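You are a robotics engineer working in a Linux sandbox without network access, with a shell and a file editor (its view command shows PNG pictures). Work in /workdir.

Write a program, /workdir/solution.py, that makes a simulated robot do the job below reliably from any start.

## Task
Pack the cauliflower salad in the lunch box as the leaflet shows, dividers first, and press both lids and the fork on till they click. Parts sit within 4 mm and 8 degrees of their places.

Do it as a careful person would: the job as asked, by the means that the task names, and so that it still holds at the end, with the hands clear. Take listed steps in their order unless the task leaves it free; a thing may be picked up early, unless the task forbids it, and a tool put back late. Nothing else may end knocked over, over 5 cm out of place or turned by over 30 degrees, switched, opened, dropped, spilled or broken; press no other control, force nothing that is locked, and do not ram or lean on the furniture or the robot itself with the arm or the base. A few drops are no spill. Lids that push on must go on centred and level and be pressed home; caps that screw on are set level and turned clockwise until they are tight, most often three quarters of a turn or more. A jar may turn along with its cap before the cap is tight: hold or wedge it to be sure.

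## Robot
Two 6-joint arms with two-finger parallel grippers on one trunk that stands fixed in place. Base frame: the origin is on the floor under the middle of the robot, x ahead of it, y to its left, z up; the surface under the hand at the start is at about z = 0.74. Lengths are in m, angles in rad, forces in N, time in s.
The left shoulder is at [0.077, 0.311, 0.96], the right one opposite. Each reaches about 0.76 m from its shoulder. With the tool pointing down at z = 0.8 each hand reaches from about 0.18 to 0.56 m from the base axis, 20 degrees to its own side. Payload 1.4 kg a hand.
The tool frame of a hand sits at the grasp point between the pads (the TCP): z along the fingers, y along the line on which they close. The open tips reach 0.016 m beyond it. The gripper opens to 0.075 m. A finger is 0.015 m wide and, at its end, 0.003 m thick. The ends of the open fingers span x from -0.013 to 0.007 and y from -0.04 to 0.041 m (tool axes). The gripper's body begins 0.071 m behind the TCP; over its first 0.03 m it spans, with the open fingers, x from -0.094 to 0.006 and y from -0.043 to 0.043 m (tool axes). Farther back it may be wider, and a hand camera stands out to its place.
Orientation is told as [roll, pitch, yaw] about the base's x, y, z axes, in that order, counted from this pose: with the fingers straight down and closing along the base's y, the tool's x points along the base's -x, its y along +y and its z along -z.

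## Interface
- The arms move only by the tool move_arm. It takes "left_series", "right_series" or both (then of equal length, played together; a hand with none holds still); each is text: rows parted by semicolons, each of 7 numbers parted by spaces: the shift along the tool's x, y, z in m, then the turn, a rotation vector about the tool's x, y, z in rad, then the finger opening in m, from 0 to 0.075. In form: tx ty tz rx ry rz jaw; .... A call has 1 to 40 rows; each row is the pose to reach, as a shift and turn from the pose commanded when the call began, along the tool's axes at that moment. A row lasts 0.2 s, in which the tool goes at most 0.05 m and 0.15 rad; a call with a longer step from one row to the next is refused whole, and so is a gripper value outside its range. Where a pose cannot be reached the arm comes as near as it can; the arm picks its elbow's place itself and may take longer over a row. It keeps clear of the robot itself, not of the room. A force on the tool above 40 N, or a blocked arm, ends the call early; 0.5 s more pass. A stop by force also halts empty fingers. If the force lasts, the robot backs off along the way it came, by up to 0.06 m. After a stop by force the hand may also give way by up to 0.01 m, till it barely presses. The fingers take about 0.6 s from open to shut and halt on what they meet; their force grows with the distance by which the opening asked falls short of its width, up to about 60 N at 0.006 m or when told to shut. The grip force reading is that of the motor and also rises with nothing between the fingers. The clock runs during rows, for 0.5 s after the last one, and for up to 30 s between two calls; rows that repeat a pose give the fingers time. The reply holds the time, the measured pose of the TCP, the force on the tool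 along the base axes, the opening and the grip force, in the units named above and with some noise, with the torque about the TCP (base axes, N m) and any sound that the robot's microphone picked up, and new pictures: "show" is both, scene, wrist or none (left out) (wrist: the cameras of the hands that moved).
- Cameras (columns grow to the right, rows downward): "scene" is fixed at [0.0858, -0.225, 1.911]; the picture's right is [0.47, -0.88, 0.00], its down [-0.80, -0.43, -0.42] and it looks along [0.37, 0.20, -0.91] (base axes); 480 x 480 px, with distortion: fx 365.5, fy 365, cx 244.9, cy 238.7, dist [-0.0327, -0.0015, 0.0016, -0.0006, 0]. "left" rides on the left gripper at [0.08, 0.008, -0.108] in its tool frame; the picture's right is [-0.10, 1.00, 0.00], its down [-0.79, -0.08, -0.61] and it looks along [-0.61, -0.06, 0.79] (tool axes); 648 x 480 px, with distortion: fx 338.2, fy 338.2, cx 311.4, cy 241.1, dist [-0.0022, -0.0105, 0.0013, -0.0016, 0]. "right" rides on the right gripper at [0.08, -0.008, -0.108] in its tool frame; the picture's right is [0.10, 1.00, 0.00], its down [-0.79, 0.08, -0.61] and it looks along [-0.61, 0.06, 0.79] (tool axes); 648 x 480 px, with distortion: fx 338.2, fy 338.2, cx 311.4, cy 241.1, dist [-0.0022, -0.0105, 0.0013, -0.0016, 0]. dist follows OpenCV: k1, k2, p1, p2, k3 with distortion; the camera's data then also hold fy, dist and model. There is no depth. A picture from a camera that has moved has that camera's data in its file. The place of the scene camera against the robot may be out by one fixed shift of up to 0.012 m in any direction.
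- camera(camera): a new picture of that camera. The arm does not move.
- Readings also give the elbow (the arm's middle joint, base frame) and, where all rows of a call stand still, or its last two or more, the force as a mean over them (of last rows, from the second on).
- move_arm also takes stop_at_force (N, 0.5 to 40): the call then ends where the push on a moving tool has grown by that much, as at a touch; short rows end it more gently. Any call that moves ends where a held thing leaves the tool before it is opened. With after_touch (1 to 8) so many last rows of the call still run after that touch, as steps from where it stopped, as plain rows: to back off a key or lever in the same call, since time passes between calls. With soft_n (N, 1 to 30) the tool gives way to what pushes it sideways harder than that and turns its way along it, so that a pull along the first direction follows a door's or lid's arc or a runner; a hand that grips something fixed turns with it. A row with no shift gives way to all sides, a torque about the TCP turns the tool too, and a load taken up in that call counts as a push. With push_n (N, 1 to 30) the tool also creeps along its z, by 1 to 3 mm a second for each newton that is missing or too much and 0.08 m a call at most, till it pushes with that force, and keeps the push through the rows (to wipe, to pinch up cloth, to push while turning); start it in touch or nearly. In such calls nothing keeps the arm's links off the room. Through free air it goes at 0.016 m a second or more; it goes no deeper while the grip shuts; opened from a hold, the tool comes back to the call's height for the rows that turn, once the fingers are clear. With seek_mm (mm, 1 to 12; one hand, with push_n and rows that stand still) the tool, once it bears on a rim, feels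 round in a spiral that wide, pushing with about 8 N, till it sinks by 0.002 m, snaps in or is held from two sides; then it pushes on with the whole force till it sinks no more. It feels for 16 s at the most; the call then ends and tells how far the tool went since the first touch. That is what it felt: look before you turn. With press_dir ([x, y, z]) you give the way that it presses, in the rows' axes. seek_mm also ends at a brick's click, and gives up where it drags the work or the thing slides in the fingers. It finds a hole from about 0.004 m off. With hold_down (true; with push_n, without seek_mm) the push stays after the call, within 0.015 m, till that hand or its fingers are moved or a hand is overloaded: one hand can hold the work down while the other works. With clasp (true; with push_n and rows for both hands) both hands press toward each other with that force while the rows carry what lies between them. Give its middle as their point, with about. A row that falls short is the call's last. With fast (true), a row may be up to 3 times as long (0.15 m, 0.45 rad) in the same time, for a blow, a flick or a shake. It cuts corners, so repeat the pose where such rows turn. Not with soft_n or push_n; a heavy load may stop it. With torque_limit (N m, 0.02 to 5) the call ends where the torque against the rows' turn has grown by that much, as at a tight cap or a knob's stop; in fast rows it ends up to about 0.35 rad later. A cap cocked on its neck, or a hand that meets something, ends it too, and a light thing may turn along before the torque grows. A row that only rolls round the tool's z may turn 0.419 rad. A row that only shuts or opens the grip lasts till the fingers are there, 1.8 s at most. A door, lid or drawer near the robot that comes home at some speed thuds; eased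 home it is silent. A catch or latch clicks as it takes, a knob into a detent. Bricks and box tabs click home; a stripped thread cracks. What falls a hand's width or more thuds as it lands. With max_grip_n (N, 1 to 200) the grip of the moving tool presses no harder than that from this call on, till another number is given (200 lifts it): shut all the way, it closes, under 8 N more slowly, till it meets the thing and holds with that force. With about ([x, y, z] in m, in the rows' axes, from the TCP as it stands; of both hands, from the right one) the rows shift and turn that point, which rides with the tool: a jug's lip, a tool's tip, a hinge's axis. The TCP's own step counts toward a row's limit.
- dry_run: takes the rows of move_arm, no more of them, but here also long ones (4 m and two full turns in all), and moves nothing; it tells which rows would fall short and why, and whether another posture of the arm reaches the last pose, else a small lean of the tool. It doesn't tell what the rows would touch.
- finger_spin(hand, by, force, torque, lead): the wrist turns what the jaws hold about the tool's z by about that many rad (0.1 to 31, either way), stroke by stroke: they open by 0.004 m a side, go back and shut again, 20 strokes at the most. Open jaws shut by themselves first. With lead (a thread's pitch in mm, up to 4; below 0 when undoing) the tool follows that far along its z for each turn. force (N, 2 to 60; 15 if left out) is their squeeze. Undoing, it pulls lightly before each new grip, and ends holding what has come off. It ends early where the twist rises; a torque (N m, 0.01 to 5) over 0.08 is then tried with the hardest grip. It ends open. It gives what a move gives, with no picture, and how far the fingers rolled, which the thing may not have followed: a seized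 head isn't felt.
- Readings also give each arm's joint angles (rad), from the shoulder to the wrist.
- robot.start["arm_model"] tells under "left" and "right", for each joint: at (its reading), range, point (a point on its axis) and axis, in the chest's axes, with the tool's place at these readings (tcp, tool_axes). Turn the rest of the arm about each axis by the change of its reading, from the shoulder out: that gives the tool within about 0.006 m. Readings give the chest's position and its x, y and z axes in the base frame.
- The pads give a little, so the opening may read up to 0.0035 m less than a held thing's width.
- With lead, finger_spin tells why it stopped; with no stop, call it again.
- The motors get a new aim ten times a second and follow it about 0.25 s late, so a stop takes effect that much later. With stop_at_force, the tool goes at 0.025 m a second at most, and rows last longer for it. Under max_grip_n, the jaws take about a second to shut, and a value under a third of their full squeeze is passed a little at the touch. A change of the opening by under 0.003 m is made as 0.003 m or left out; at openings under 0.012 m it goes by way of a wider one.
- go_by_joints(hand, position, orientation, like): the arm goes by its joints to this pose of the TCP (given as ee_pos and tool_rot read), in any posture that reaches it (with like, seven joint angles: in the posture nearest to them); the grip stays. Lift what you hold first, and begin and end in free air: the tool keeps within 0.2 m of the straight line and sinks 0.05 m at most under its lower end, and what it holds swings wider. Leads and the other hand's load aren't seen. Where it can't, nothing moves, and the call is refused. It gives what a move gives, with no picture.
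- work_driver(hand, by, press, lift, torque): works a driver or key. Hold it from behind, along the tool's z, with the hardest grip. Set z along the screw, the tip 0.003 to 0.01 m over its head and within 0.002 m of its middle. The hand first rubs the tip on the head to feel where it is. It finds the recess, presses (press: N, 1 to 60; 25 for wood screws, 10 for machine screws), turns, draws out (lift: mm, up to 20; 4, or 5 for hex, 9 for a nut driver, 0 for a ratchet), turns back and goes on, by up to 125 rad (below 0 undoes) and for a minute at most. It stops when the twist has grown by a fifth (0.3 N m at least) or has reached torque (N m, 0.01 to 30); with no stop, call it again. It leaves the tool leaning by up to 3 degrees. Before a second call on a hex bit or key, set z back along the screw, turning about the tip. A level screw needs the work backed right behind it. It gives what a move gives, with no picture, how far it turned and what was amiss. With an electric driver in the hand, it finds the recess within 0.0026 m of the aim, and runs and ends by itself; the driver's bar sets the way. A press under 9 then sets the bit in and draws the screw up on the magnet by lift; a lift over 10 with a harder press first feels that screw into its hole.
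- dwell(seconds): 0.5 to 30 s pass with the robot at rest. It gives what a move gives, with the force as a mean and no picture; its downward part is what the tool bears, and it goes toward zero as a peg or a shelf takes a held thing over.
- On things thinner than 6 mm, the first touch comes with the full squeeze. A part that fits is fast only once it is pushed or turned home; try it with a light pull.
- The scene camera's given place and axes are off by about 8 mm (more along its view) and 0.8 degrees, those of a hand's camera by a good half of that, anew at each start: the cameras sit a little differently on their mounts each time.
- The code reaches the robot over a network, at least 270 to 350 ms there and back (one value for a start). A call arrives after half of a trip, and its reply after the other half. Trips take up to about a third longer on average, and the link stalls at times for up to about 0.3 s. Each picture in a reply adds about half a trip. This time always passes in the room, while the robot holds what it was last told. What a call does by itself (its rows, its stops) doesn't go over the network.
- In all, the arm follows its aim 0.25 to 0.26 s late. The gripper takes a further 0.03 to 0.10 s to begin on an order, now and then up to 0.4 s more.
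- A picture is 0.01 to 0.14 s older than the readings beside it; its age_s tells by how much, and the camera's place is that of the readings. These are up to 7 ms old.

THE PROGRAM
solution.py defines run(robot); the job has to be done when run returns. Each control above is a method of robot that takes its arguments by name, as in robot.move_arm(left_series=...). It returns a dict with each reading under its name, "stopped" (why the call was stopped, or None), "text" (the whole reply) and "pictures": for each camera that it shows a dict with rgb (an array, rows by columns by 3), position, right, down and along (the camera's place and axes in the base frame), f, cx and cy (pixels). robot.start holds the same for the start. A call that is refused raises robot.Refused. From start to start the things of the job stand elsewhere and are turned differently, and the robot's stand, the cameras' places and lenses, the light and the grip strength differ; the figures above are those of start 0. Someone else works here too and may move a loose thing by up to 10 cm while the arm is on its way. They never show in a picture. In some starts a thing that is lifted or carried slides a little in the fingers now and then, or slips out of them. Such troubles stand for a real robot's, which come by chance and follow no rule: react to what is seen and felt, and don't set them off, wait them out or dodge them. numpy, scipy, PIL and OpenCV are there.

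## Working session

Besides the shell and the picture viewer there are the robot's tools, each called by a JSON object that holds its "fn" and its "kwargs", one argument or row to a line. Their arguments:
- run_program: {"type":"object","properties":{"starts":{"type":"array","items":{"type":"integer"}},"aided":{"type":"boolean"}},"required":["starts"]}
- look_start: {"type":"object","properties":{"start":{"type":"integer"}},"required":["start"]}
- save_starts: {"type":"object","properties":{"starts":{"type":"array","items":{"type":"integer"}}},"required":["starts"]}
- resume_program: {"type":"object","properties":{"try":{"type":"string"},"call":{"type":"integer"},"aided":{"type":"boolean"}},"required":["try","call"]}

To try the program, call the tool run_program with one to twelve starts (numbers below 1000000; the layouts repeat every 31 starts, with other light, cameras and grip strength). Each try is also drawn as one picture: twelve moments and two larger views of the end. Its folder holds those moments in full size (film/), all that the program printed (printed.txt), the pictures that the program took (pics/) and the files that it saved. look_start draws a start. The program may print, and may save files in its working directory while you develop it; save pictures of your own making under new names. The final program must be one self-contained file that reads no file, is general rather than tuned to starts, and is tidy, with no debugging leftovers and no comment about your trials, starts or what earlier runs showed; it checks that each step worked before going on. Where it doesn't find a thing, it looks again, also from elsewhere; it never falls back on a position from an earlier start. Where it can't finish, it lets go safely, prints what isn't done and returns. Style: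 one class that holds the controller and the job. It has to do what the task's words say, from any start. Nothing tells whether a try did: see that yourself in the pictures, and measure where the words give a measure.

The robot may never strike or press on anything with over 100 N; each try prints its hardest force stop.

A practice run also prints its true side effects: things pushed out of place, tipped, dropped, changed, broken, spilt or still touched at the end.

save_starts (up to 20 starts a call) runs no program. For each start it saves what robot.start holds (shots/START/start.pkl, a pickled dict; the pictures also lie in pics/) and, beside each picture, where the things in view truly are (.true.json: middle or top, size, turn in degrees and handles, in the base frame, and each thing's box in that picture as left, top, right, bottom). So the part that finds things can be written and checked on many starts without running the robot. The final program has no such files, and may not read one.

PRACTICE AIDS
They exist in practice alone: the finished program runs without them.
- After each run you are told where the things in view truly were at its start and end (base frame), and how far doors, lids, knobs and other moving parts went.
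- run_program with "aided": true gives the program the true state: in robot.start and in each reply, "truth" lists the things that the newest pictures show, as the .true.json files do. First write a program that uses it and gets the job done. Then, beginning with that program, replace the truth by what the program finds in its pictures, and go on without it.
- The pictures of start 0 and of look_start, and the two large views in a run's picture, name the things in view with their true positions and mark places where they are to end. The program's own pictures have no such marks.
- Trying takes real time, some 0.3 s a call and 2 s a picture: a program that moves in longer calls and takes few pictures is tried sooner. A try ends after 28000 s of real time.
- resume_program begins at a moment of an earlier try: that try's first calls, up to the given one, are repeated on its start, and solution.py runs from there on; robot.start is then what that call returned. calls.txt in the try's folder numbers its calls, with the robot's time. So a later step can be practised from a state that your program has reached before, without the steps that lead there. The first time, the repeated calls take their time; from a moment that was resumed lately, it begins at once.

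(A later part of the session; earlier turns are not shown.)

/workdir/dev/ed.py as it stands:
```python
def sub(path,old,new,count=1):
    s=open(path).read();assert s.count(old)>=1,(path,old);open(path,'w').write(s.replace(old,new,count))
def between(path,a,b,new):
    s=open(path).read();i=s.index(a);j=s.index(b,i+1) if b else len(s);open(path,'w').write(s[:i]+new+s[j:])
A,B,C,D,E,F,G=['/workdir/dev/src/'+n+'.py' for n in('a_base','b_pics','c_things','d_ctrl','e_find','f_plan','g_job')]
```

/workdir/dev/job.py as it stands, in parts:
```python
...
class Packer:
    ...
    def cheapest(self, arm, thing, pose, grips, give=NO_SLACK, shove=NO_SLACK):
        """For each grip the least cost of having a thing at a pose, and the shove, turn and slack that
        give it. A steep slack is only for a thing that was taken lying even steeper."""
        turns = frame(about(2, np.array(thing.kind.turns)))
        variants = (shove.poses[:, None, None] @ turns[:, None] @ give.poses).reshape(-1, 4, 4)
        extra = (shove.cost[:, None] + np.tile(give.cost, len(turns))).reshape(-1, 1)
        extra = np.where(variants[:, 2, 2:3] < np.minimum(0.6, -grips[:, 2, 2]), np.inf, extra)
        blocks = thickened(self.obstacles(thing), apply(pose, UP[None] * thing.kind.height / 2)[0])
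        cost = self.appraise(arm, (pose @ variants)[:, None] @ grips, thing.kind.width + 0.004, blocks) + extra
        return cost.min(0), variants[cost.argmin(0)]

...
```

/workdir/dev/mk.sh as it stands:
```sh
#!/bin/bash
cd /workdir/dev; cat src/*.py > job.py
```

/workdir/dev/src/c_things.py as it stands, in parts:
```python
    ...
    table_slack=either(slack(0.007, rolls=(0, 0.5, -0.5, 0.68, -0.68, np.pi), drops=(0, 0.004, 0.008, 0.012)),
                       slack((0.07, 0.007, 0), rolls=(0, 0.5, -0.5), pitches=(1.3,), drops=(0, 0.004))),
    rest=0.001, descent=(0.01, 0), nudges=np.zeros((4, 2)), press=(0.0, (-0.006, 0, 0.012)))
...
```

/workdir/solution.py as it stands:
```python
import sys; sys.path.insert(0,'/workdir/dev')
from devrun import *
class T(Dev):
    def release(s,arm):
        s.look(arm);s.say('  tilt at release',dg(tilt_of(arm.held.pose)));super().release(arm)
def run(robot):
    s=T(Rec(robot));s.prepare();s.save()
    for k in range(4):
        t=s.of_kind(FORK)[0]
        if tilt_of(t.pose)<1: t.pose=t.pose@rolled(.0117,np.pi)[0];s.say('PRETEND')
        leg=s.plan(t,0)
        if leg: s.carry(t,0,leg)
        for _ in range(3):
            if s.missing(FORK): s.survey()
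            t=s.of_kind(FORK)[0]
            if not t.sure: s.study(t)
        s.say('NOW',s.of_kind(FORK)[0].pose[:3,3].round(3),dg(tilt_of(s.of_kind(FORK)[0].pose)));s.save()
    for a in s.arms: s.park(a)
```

{"fn": "run_program", "kwargs": {
  "starts": [131,129],
  "aided": true
}}

```text
start 131: the program ran to its end; ended at 605 s after 199 calls; force stops 0; side effects: none; picture: runs/048_start131/film.png
truly, at the start (base frame, m): lunch box middle [0.553, 0.072, 0.765], turned -90.0 degrees; divider middle [0.412, -0.215, 0.767], turned -103.0 degrees; divider middle [0.455, -0.224, 0.767], turned -103.0 degrees; raw floret middle [0.522, 0.484, 0.765], turned -90.0 degrees; raw floret middle [0.704, 0.39, 0.765], turned 101.0 degrees; raw floret middle [0.673, 0.483, 0.765], turned 4.0 degrees; raw floret middle [0.442, 0.569, 0.757], turned 85.0 degrees; raw floret middle [0.591, 0.583, 0.757], turned -68.0 degrees; raw floret middle [0.48, 0.232, 0.757], turned -24.0 degrees; cucumber chunk middle [0.497, 0.418, 0.76], turned -10.0 degrees; cucumber chunk middle [0.462, 0.502, 0.752], turned 157.0 degrees; cucumber chunk middle [0.593, 0.255, 0.752], turned -61.0 degrees; sweet corn cup middle [0.402, 0.234, 0.759], turned 11.0 degrees; dressing pot middle [0.423, 0.397, 0.758], turned 93.0 degrees; dressing pot lid middle [0.362, 0.516, 0.746], turned -149.0 degrees; lunch box lid middle [0.642, -0.276, 0.754], turned -89.0 degrees
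truly, at the end (base frame, m): lunch box middle [0.553, 0.072, 0.765], turned -90.0 degrees; divider middle [0.412, -0.215, 0.767], turned -103.0 degrees; divider middle [0.455, -0.224, 0.767], turned -103.0 degrees; raw floret middle [0.522, 0.484, 0.765], turned -90.0 degrees; raw floret middle [0.704, 0.39, 0.765], turned 101.0 degrees; raw floret middle [0.673, 0.483, 0.765], turned 4.0 degrees; raw floret middle [0.442, 0.569, 0.757], turned 85.0 degrees; raw floret middle [0.591, 0.583, 0.757], turned -68.0 degrees; raw floret middle [0.48, 0.232, 0.757], turned -24.0 degrees; cucumber chunk middle [0.497, 0.418, 0.76], turned -10.0 degrees; cucumber chunk middle [0.462, 0.502, 0.752], turned 157.0 degrees; cucumber chunk middle [0.593, 0.255, 0.752], turned -61.0 degrees; sweet corn cup middle [0.402, 0.234, 0.759], turned 11.0 degrees; dressing pot middle [0.423, 0.397, 0.758], turned 93.0 degrees; dressing pot lid middle [0.362, 0.516, 0.746], turned -149.0 degrees; lunch box lid middle [0.642, -0.276, 0.754], turned -89.0 degrees
1, 0.1, 0.09, 0.11, 0.0, 0.02, 0.0, 0.03, 0.0] 
102 NOW [0.382 0.094 0.738] 0.1
102 PRETEND
102 PICK fork [0.382 0.094] left cost22.2 [0.44 0.  ]
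104   confirm fork 1 sc0.91 seen0.78 d [-0.7, 0.6, 0.1] 
114   down [0.2, -0.1, 0.2] [-0.1, 0.1, -0.4] att [82.0, -14.0, 0.0] F [-0.0, -0.0, 2.0]
119   grip sc0.38 seen0.40 w 13.4 d [0.6, -0.0, -0.1] [-0.0, 0.1, 0.0] 
127   down [-0.8, -0.1, -0.2] [-0.2, 0.1, -0.1] att [90.0, 89.0, -180.0] F [-3.0, 2.0, 3.0]
128   tilt at release 74.3
130 STUDY fork [0.437 0.   ]
137   studied [0.7, 0.54, 0.69, 0.56, 0.68, 0.64, 0.82, 0.48, 0.54, 0.44, 0.54, 0.57] 
137 NOW [ 0.435 -0.007  0.752] 178.1
137 PICK fork [ 0.435 -0.007] left cost21.6 [ 0.38 -0.06]
139   confirm fork 1 sc0.91 seen0.96 d [0.5, -0.1, -0.7] 
146   down [0.6, -0.5, 1.2] [0.8, 0.2, -0.5] att [-92.0, 30.0, 2.0] F [0.0, -0.0, 2.0]
151   grip sc0.58 seen0.45 w 13.2 d [0.3, 0.0, 0.6] [0.0, -0.0, 0.1] 
159   down [-0.6, -0.2, 0.6] [0.0, 0.1, -0.0] att [37.0, -73.0, -26.0] F [-2.0, 1.0, 2.0]
160   tilt at release 76.4
162 STUDY fork [ 0.377 -0.06 ]
169   admit [('fork', 0.89), ('fork', 0.42), ('fork', 0.5), ('fork', 0.2), ('fork', 0.38), ('fork', 0.18)] [('fork', '')]
169   studied [0.02, 0.14, 0.16, 0.14, 0.18, 0.13, 0.18, 0.01, 0.04, 0.0, 0.1, 0.01] 
169 NOW [ 0.391 -0.063  0.74 ] 0.2
169 PRETEND
169 PICK fork [ 0.391 -0.063] left cost26.2 [0.42 0.1 ]
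173   confirm fork 1 sc0.81 seen1.00 d [-0.2, 2.1, -1.0] 
183   down [0.3, -1.1, -0.6] [-0.1, 0.2, -0.3] att [-128.0, -3.0, -0.0] F [1.0, -1.0, 2.0]
185   PUT FAILED
185   PUT FAILED
185   PUT FAILED
185   PUT FAILED
185   PUT FAILED
185   PUT FAILED
185   PUT FAILED
185   PUT FAILED
185   PUT FAILED
185   PUT FAILED
185   PUT FAILED
185   PUT FAILED
185   PUT FAILED
185   PUT FAILED
185   PUT FAILED
185   PUT FAILED
185   PUT FAILED
185   PUT FAILED
185   PUT FAILED
185   PUT FAILED
185   PUT FAILED
185   PUT FAILED
185   PUT FAILED
185   PUT FAILED
185   PUT FAILED
185   PUT FAILED
185   PUT FAILED
185   PUT FAILED
185   PUT FAILED
185   PUT FAILED
185   PUT FAILED
185   PUT FAILED
185   PUT FAILED
185   PUT FAILED
185   PUT FAILED
185   PUT FAILED
185   PUT FAILED
185   PUT FAILED
185   PUT FAILED
185   PUT FAILED
185   PUT FAILED
185   PUT FAILED
185   PUT FAILED
185   PUT FAILED
185   PUT FAILED
185   PUT FAILED
185   PUT FAILED
185   PUT FAILED
185   PUT FAILED
185   PUT FAILED
185   PUT FAILED
187   tilt at release 177.0
189 STUDY fork [ 0.388 -0.058]
197   studied [0.91] 
197 NOW [ 0.389 -0.061  0.741] 0.1

start 129: the program ran to its end; ended at 766 s after 260 calls; force stops 0; side effects: none; picture: runs/048_start129/film.png
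truly, at the start (base frame, m): lunch box middle [0.445, -0.113, 0.765], turned -89.0 degrees; divider middle [0.304, -0.336, 0.767], turned -80.0 degrees; divider middle [0.347, -0.328, 0.767], turned -80.0 degrees; raw floret middle [0.434, 0.432, 0.757], turned -111.0 degrees; raw floret middle [0.485, 0.097, 0.757], turned -23.0 degrees; raw floret middle [0.567, 0.428, 0.757], turned -31.0 degrees; raw floret middle [0.585, 0.348, 0.765], turned 93.0 degrees; raw floret middle [0.498, 0.257, 0.765], turned 98.0 degrees; raw floret middle [0.605, 0.267, 0.765], turned -140.0 degrees; cucumber chunk middle [0.401, 0.219, 0.76], turned -81.0 degrees; cucumber chunk middle [0.32, 0.434, 0.752], turned -177.0 degrees; cucumber chunk middle [0.4, 0.064, 0.752], turned 63.0 degrees; sweet corn cup middle [0.309, 0.003, 0.759], turned -121.0 degrees; dressing pot middle [0.318, 0.221, 0.758], turned -123.0 degrees; dressing pot lid middle [0.323, 0.321, 0.746], turned -53.0 degrees; lunch box lid middle [0.51, -0.488, 0.754], turned 80.0 degrees
truly, at the end (base frame, m): lunch box middle [0.445, -0.113, 0.765], turned -89.0 degrees; divider middle [0.304, -0.336, 0.767], turned -80.0 degrees; divider middle [0.347, -0.328, 0.767], turned -80.0 degrees; raw floret middle [0.434, 0.432, 0.757], turned -111.0 degrees; raw floret middle [0.485, 0.097, 0.757], turned -23.0 degrees; raw floret middle [0.567, 0.428, 0.757], turned -31.0 degrees; raw floret middle [0.585, 0.348, 0.765], turned 93.0 degrees; raw floret middle [0.497, 0.257, 0.765], turned 98.0 degrees; raw floret middle [0.606, 0.267, 0.765], turned -140.0 degrees; cucumber chunk middle [0.401, 0.219, 0.76], turned -82.0 degrees; cucumber chunk middle [0.32, 0.434, 0.752], turned -177.0 degrees; cucumber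 chunk middle [0.4, 0.064, 0.752], turned 63.0 degrees; sweet corn cup middle [0.309, 0.003, 0.759], turned -121.0 degrees; dressing pot middle [0.318, 0.221, 0.758], turned -123.0 degrees; dressing pot lid middle [0.323, 0.321, 0.746], turned -53.0 degrees; lunch box lid middle [0.51, -0.488, 0.754], turned 80.0 degrees
got"]
166   tilt at release 71.2
168 STUDY fork [0.543 0.33 ]
175   admit [('fork', 0.81), ('fork', 0.36), ('fork', 0.32), ('fork', 0.28)] [('fork', '')]
175   studied [0.15, 0.22, 0.26, 0.26, 0.25, 0.26, 0.24, 0.27, 0.28, 0.24, 0.0, 0.03] 
175 STUDY fork [0.541 0.289]
181   studied [0.49, 0.52, 0.73, 0.63, 0.66, 0.62, 0.72, 0.69, 0.62, 0.52, 0.69, 0.66, 0.64] 
181 NOW [0.542 0.288 0.757] 179.0
181 PICK fork [0.542 0.288] left cost26.5 [ 0.28 -0.14]
183   confirm fork 1 sc0.87 seen1.00 d [0.0, 1.0, -0.8] 
189   down [0.1, 0.4, 0.4] [0.4, 0.2, 0.1] att [89.0, 0.0, -1.0] F [0.0, -1.0, 2.0]
191   PUT FAILED
191   PUT FAILED
191   PUT FAILED
191   PUT FAILED
191   PUT FAILED
191   PUT FAILED
191   PUT FAILED
191   PUT FAILED
191   PUT FAILED
191   PUT FAILED
191   PUT FAILED
191   PUT FAILED
191   PUT FAILED
191   PUT FAILED
191   PUT FAILED
191   PUT FAILED
191   PUT FAILED
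191   PUT FAILED
191   PUT FAILED
191   PUT FAILED
191   PUT FAILED
191   PUT FAILED
191   PUT FAILED
191   PUT FAILED
191   PUT FAILED
191   PUT FAILED
191   PUT FAILED
191   PUT FAILED
191   PUT FAILED
191   PUT FAILED
191   PUT FAILED
191   PUT FAILED
191   PUT FAILED
191   PUT FAILED
191   PUT FAILED
193   tilt at release 179.6
195 STUDY fork [0.54 0.29]
201   studied [0.48, 0.52, 0.65, 0.63, 0.65, 0.61, 0.73, 0.62, 0.62, 0.52, 0.71, 0.67, 0.64] 
201 NOW [0.548 0.289 0.751] 96.1
201 PICK fork [0.548 0.289] left cost10.4 [0.46 0.26]
203   confirm fork 1 sc0.53 seen0.73 d [-0.4, 1.9, 0.6] 
214   down [-3.3, 0.8, -4.0] [1.0, 0.2, -0.2] att [89.0, -0.0, -3.0] F [2.0, -0.0, 2.0]
219   grip sc0.48 seen0.42 w 13.5 d [0.5, -0.9, -1.9] [-0.0, 0.0, -0.0] e[0.2, 0.9, -2.1] t40/131
224   down [-2.0, 0.1, -1.9] [0.3, 0.3, 0.0] att [-91.0, 1.0, 51.0] F [1.0, 0.0, 3.0]
225   tilt at release 39.3
227 STUDY fork [0.459 0.26 ]
233   studied [0.6, 0.44, 0.65, 0.65, 0.75, 0.69, 0.71, 0.56, 0.56, 0.63, 0.65, 0.61] 
233 NOW [0.476 0.26  0.754] 97.0
233 PICK fork [0.476 0.26 ] left cost8.4 [0.48 0.32]
235   confirm fork 1 sc0.80 seen0.84 d [-0.5, 0.9, 0.7] e[1.9, 1.7, -1.0] t101/180
242   down [-0.6, -0.3, -2.0] [-0.5, 0.3, -0.2] att [-91.0, -1.0, 12.0] F [-1.0, -1.0, 2.0]
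246   grip sc0.43 seen0.36 w 13.2 d [0.3, -0.4, -0.9] [-0.0, -0.1, -0.0] 
250   down [-1.0, -0.3, -1.1] [-0.2, 0.2, 0.1] att [0.0, 0.0, -51.0] F [-2.0, -1.0, 2.0]
251   tilt at release 38.8
253 STUDY fork [0.479 0.32 ]
259   studied [0.28, 0.24, 0.61, 0.57, 0.65, 0.69, 0.75, 0.49, 0.53, 0.45, 0.56, 0.55] 
259 NOW [0.479 0.304 0.758] 177.9
```

```bash
cd /workdir/dev && for r in 048_start131 048_start129; do echo == $r; grep -A200 "PICK fork" ../runs/$r/printed.txt | uniq | cut -c1-250 | head -40; done
```

```text
== 048_start131
72 PICK fork [0.399 0.086] left cost19.8 [0.42 0.1 ]
76   confirm fork 1 sc0.94 seen0.87 d [-0.8, 0.0, -0.4] 
82   down [-0.5, 0.2, -0.5] [0.6, 0.1, -0.1] att [-124.0, -22.0, -1.0] F [-1.0, 1.0, 2.0]
87   grip sc0.85 seen0.46 w 13.4 d [-0.6, -0.4, -0.4] [0.0, 0.3, -0.0] 
93   down [1.1, -1.0, 3.1] [-0.3, -0.8, -0.2] att [-23.0, 79.0, -40.0] F [-0.0, 1.0, 4.0]
94   tilt at release 75.9
96 STUDY fork [0.417 0.1  ]
102   admit [('fork', 0.88), ('fork', 0.37), ('fork', 0.56)] [('fork', '')]
102   studied [0.1, 0.02, 0.11, 0.1, 0.1, 0.09, 0.11, 0.0, 0.02, 0.0, 0.03, 0.0] 
102 NOW [0.382 0.094 0.738] 0.1
102 PRETEND
102 PICK fork [0.382 0.094] left cost22.2 [0.44 0.  ]
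104   confirm fork 1 sc0.91 seen0.78 d [-0.7, 0.6, 0.1] 
114   down [0.2, -0.1, 0.2] [-0.1, 0.1, -0.4] att [82.0, -14.0, 0.0] F [-0.0, -0.0, 2.0]
119   grip sc0.38 seen0.40 w 13.4 d [0.6, -0.0, -0.1] [-0.0, 0.1, 0.0] 
127   down [-0.8, -0.1, -0.2] [-0.2, 0.1, -0.1] att [90.0, 89.0, -180.0] F [-3.0, 2.0, 3.0]
128   tilt at release 74.3
130 STUDY fork [0.437 0.   ]
137   studied [0.7, 0.54, 0.69, 0.56, 0.68, 0.64, 0.82, 0.48, 0.54, 0.44, 0.54, 0.57] 
137 NOW [ 0.435 -0.007  0.752] 178.1
137 PICK fork [ 0.435 -0.007] left cost21.6 [ 0.38 -0.06]
139   confirm fork 1 sc0.91 seen0.96 d [0.5, -0.1, -0.7] 
146   down [0.6, -0.5, 1.2] [0.8, 0.2, -0.5] att [-92.0, 30.0, 2.0] F [0.0, -0.0, 2.0]
151   grip sc0.58 seen0.45 w 13.2 d [0.3, 0.0, 0.6] [0.0, -0.0, 0.1] 
159   down [-0.6, -0.2, 0.6] [0.0, 0.1, -0.0] att [37.0, -73.0, -26.0] F [-2.0, 1.0, 2.0]
160   tilt at release 76.4
162 STUDY fork [ 0.377 -0.06 ]
169   admit [('fork', 0.89), ('fork', 0.42), ('fork', 0.5), ('fork', 0.2), ('fork', 0.38), ('fork', 0.18)] [('fork', '')]
169   studied [0.02, 0.14, 0.16, 0.14, 0.18, 0.13, 0.18, 0.01, 0.04, 0.0, 0.1, 0.01] 
169 NOW [ 0.391 -0.063  0.74 ] 0.2
169 PRETEND
169 PICK fork [ 0.391 -0.063] left cost26.2 [0.42 0.1 ]
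173   confirm fork 1 sc0.81 seen1.00 d [-0.2, 2.1, -1.0] 
183   down [0.3, -1.1, -0.6] [-0.1, 0.2, -0.3] att [-128.0, -3.0, -0.0] F [1.0, -1.0, 2.0]
185   PUT FAILED
187   tilt at release 177.0
189 STUDY fork [ 0.388 -0.058]
197   studied [0.91] 
197 NOW [ 0.389 -0.061  0.741] 0.1
== 048_start129
73 PICK fork [ 0.309 -0.159] left cost20.8 [0.28 0.12]
76   confirm fork 1 sc0.74 seen0.96 d [-1.7, -0.6, -2.0] e[-0.4, 0.2, -1.7] t177/0
83   down [0.2, 0.1, 0.5] [-0.5, 1.5, -0.6] att [-99.0, 35.0, -0.0] F [-1.0, 1.0, 3.0]
88   grip sc0.58 seen0.43 w 13.0 d [1.4, -0.2, 1.2] [0.0, 1.2, 0.0] e[-0.5, -2.6, 2.4] t75/101
94   down [1.2, 0.4, 6.3] [-0.5, 0.4, 0.4] att [47.0, -64.0, -17.0] F [0.0, 2.0, 6.0]
95   PUT FAILED
98   grip sc0.77 seen0.40 w 13.0 d [-0.3, 0.0, -0.1] [0.0, -0.3, 0.0] 
106   down [0.6, -0.1, 5.6] [0.4, -1.3, 0.5] att [-137.0, -64.0, 17.0] F [-1.0, 1.0, 6.0]
107   PUT FAILED
110   grip sc0.52 seen0.43 w 13.0 d [-0.2, -0.1, -0.4] [0.0, -0.7, 0.0] e[-4.2, -4.9, 2.2] t77/98
115   down [1.0, -0.0, 6.7] [-0.4, 0.5, -0.2] att [47.0, -65.0, -17.0] F [-7.0, 3.0, 4.0]
116   PUT FAILED
118   grip sc0.42 seen0.40 w 13.0 d [-1.9, -0.1, -1.8] [0.0, -1.1, 0.0] e[2.6, -2.8, 7.3] t75/98
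127   down [-1.0, -0.2, 6.6] [-1.8, -0.4, -0.5] att [90.0, -68.0, 0.0] F [-1.0, 0.0, 6.0]
128   PUT FAILED
130   grip sc0.71 seen0.40 w 13.0 d [-2.5, 0.2, -1.4] [0.0, -1.5, 0.1] e[2.7, -1.1, 6.6] t76/97
135   down [0.4, -0.1, 5.0] [-1.5, 1.3, 0.8] att [90.0, -70.0, 0.0] F [1.0, 2.0, 5.0]
136   PUT FAILED
138   grip sc0.83 seen0.41 w 13.0 d [-1.0, 0.0, -0.8] [0.0, -1.2, 0.0] e[4.4, 0.1, 4.7] t77/96
147   down [0.9, 0.2, 8.9] [-2.4, 0.8, 1.5] att [137.0, -68.0, 21.0] F [-1.0, 2.0, 7.0]
148   PUT FAILED
152   grip sc0.65 seen0.41 w 13.0 d [0.3, -0.4, -0.1] [-0.0, 0.6, -0.0] e[2.9, 3.6, 4.9] t75/99
161   down [-0.9, -1.7, 8.7] [0.9, -0.3, 0.3] att [-136.0, -68.0, -19.0] F [-5.0, 1.0, 7.0]
162   PUT FAILED
   ! 163 move_arm ["stopped in row 16 (left hand): the force on the tool changed by as much as was asked; the commanded pose now lies on the row's line, as far along as the tool got"]
166   tilt at release 71.2
168 STUDY fork [0.543 0.33 ]
175   admit [('fork', 0.81), ('fork', 0.36), ('fork', 0.32), ('fork', 0.28)] [('fork', '')]
175   studied [0.15, 0.22, 0.26, 0.26, 0.25, 0.26, 0.24, 0.27, 0.28, 0.24, 0.0, 0.03] 
175 STUDY fork [0.541 0.289]
181   studied [0.49, 0.52, 0.73, 0.63, 0.66, 0.62, 0.72, 0.69, 0.62, 0.52, 0.69, 0.66, 0.64] 
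181 NOW [0.542 0.288 0.757] 179.0
181 PICK fork [0.542 0.288] left cost26.5 [ 0.28 -0.14]
183   confirm fork 1 sc0.87 seen1.00 d [0.0, 1.0, -0.8] 
189   down [0.1, 0.4, 0.4] [0.4, 0.2, 0.1] att [89.0, 0.0, -1.0] F [0.0, -1.0, 2.0]
191   PUT FAILED
193   tilt at release 179.6
195 STUDY fork [0.54 0.29]
201   studied [0.48, 0.52, 0.65, 0.63, 0.65, 0.61, 0.73, 0.62, 0.62, 0.52, 0.71, 0.67, 0.64] 
201 NOW [0.548 0.289 0.751] 96.1
```

View /workdir/runs/048_start129/film.png

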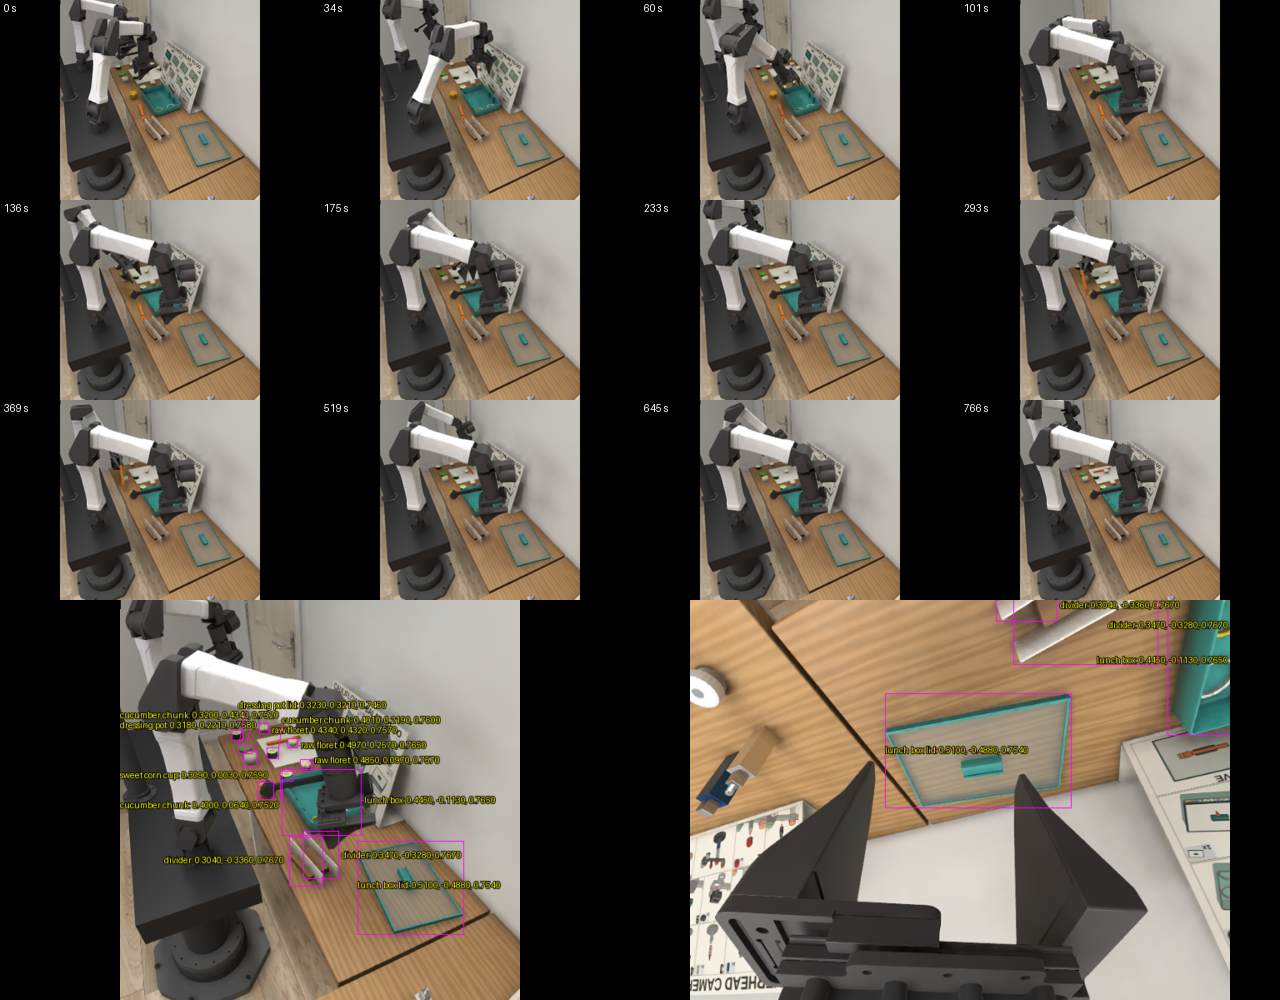

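```bash
cd /workdir/dev && cat > e_.py <<'EOF'
from ed import *
sub(C,"pitches=(1.3,), drops=(0, 0.004))),","pitches=(1.3,), drops=(0.006,))),")
sub(F,"np.minimum(0.6, -grips[:, 2, 2]), np.inf, extra)","np.minimum(0.6, -grips[:, 2, 2] - 0.1), np.inf, extra)")
sub(F,"A steep slack is only for a thing that was taken lying even steeper.","A steep slack is only for a thing that was taken lying at least as steep.")
EOF
python e_.py && ./mk.sh && cat sol_job.py && cp sol_job.py ../solution.py && grep -n "table_slack" src/c_things.py; ls ../runs | tr '\n' ' '
```

```text
import sys; sys.path.insert(0,'/workdir/dev')
from devrun import *
def run(robot): whole(robot)
121:    slacks, table_slack: how it may be let go at each place, and on the table
132:                 shoves=(0.0,), slacks=[NO_SLACK] * len(places), table_slack=NO_SLACK, rest=0.0, descent=(0.012, 0),
168:    table_slack=slack(0.01, rolls=(0, 1.1, -1.1)),
180:    table_slack=slack(0.02, pitches=(0, 0.2, 0.4, 0.6, 0.8)),
201:    table_slack=slack(0.026, pitches=(0, 0.2, -0.2, 0.4, -0.4, 1.15, -1.15), drops=(0, 0.025, 0.035, 0.045)),
223:    table_slack=either(slack(0.007, rolls=(0, 0.5, -0.5, 0.68, -0.68, np.pi), drops=(0, 0.004, 0.008, 0.012)),
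002_start1 003_start1 004_start11 004_start4 004_start9 005_start9 006_start4 006_start9 007_start4 007_start9 008_start9 009_start1 010_start0 010_start2 011_start1 011_start10 011_start11 011_start3 011_start4 011_start5 011_start6 011_start7 011_start8 011_start9 012_start31 013_start40 014_start40 015_start40 016_start39 017_start40 018_start40 019_start40 020_start40 021_start40 022_start40 023_start40 024_start31 024_start32 024_start33 024_start34 025_start33 025_start34 025_start35 025_start36 026_start34 027_start37 028_start37 029_start37 030_start38 031_start38 032_start38 033_start39 033_start40 033_start41 033_start42 034_start33 034_start40 034_start41 034_start42 035_start42 035_start64 035_start67 035_start69 036_start64 037_start64 038_start100 038_start62 038_start63 038_start65 038_start66 038_start68 039_start12 039_start13 039_start14 039_start15 039_start16 039_start17 040_start15 041_start15 042_start14 043_start14 044_start65 045_start109 045_start95 046_start109 046_start126 046_start129 046_start131 046_start138 046_start140 047_start129 047_start131 048_start129 048_start131 
```

```bash
cd /workdir/dev && sed -i 's/-grips\[:, 2, 2\] - 0.1)/-grips[:, 2, 2] - 0.05)/' src/f_plan.py && ./mk.sh && grep -n "0.05), np.inf" job.py
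```

```text
1529:        extra = np.where(variants[:, 2, 2:3] < np.minimum(0.6, -grips[:, 2, 2] - 0.05), np.inf, extra)
```

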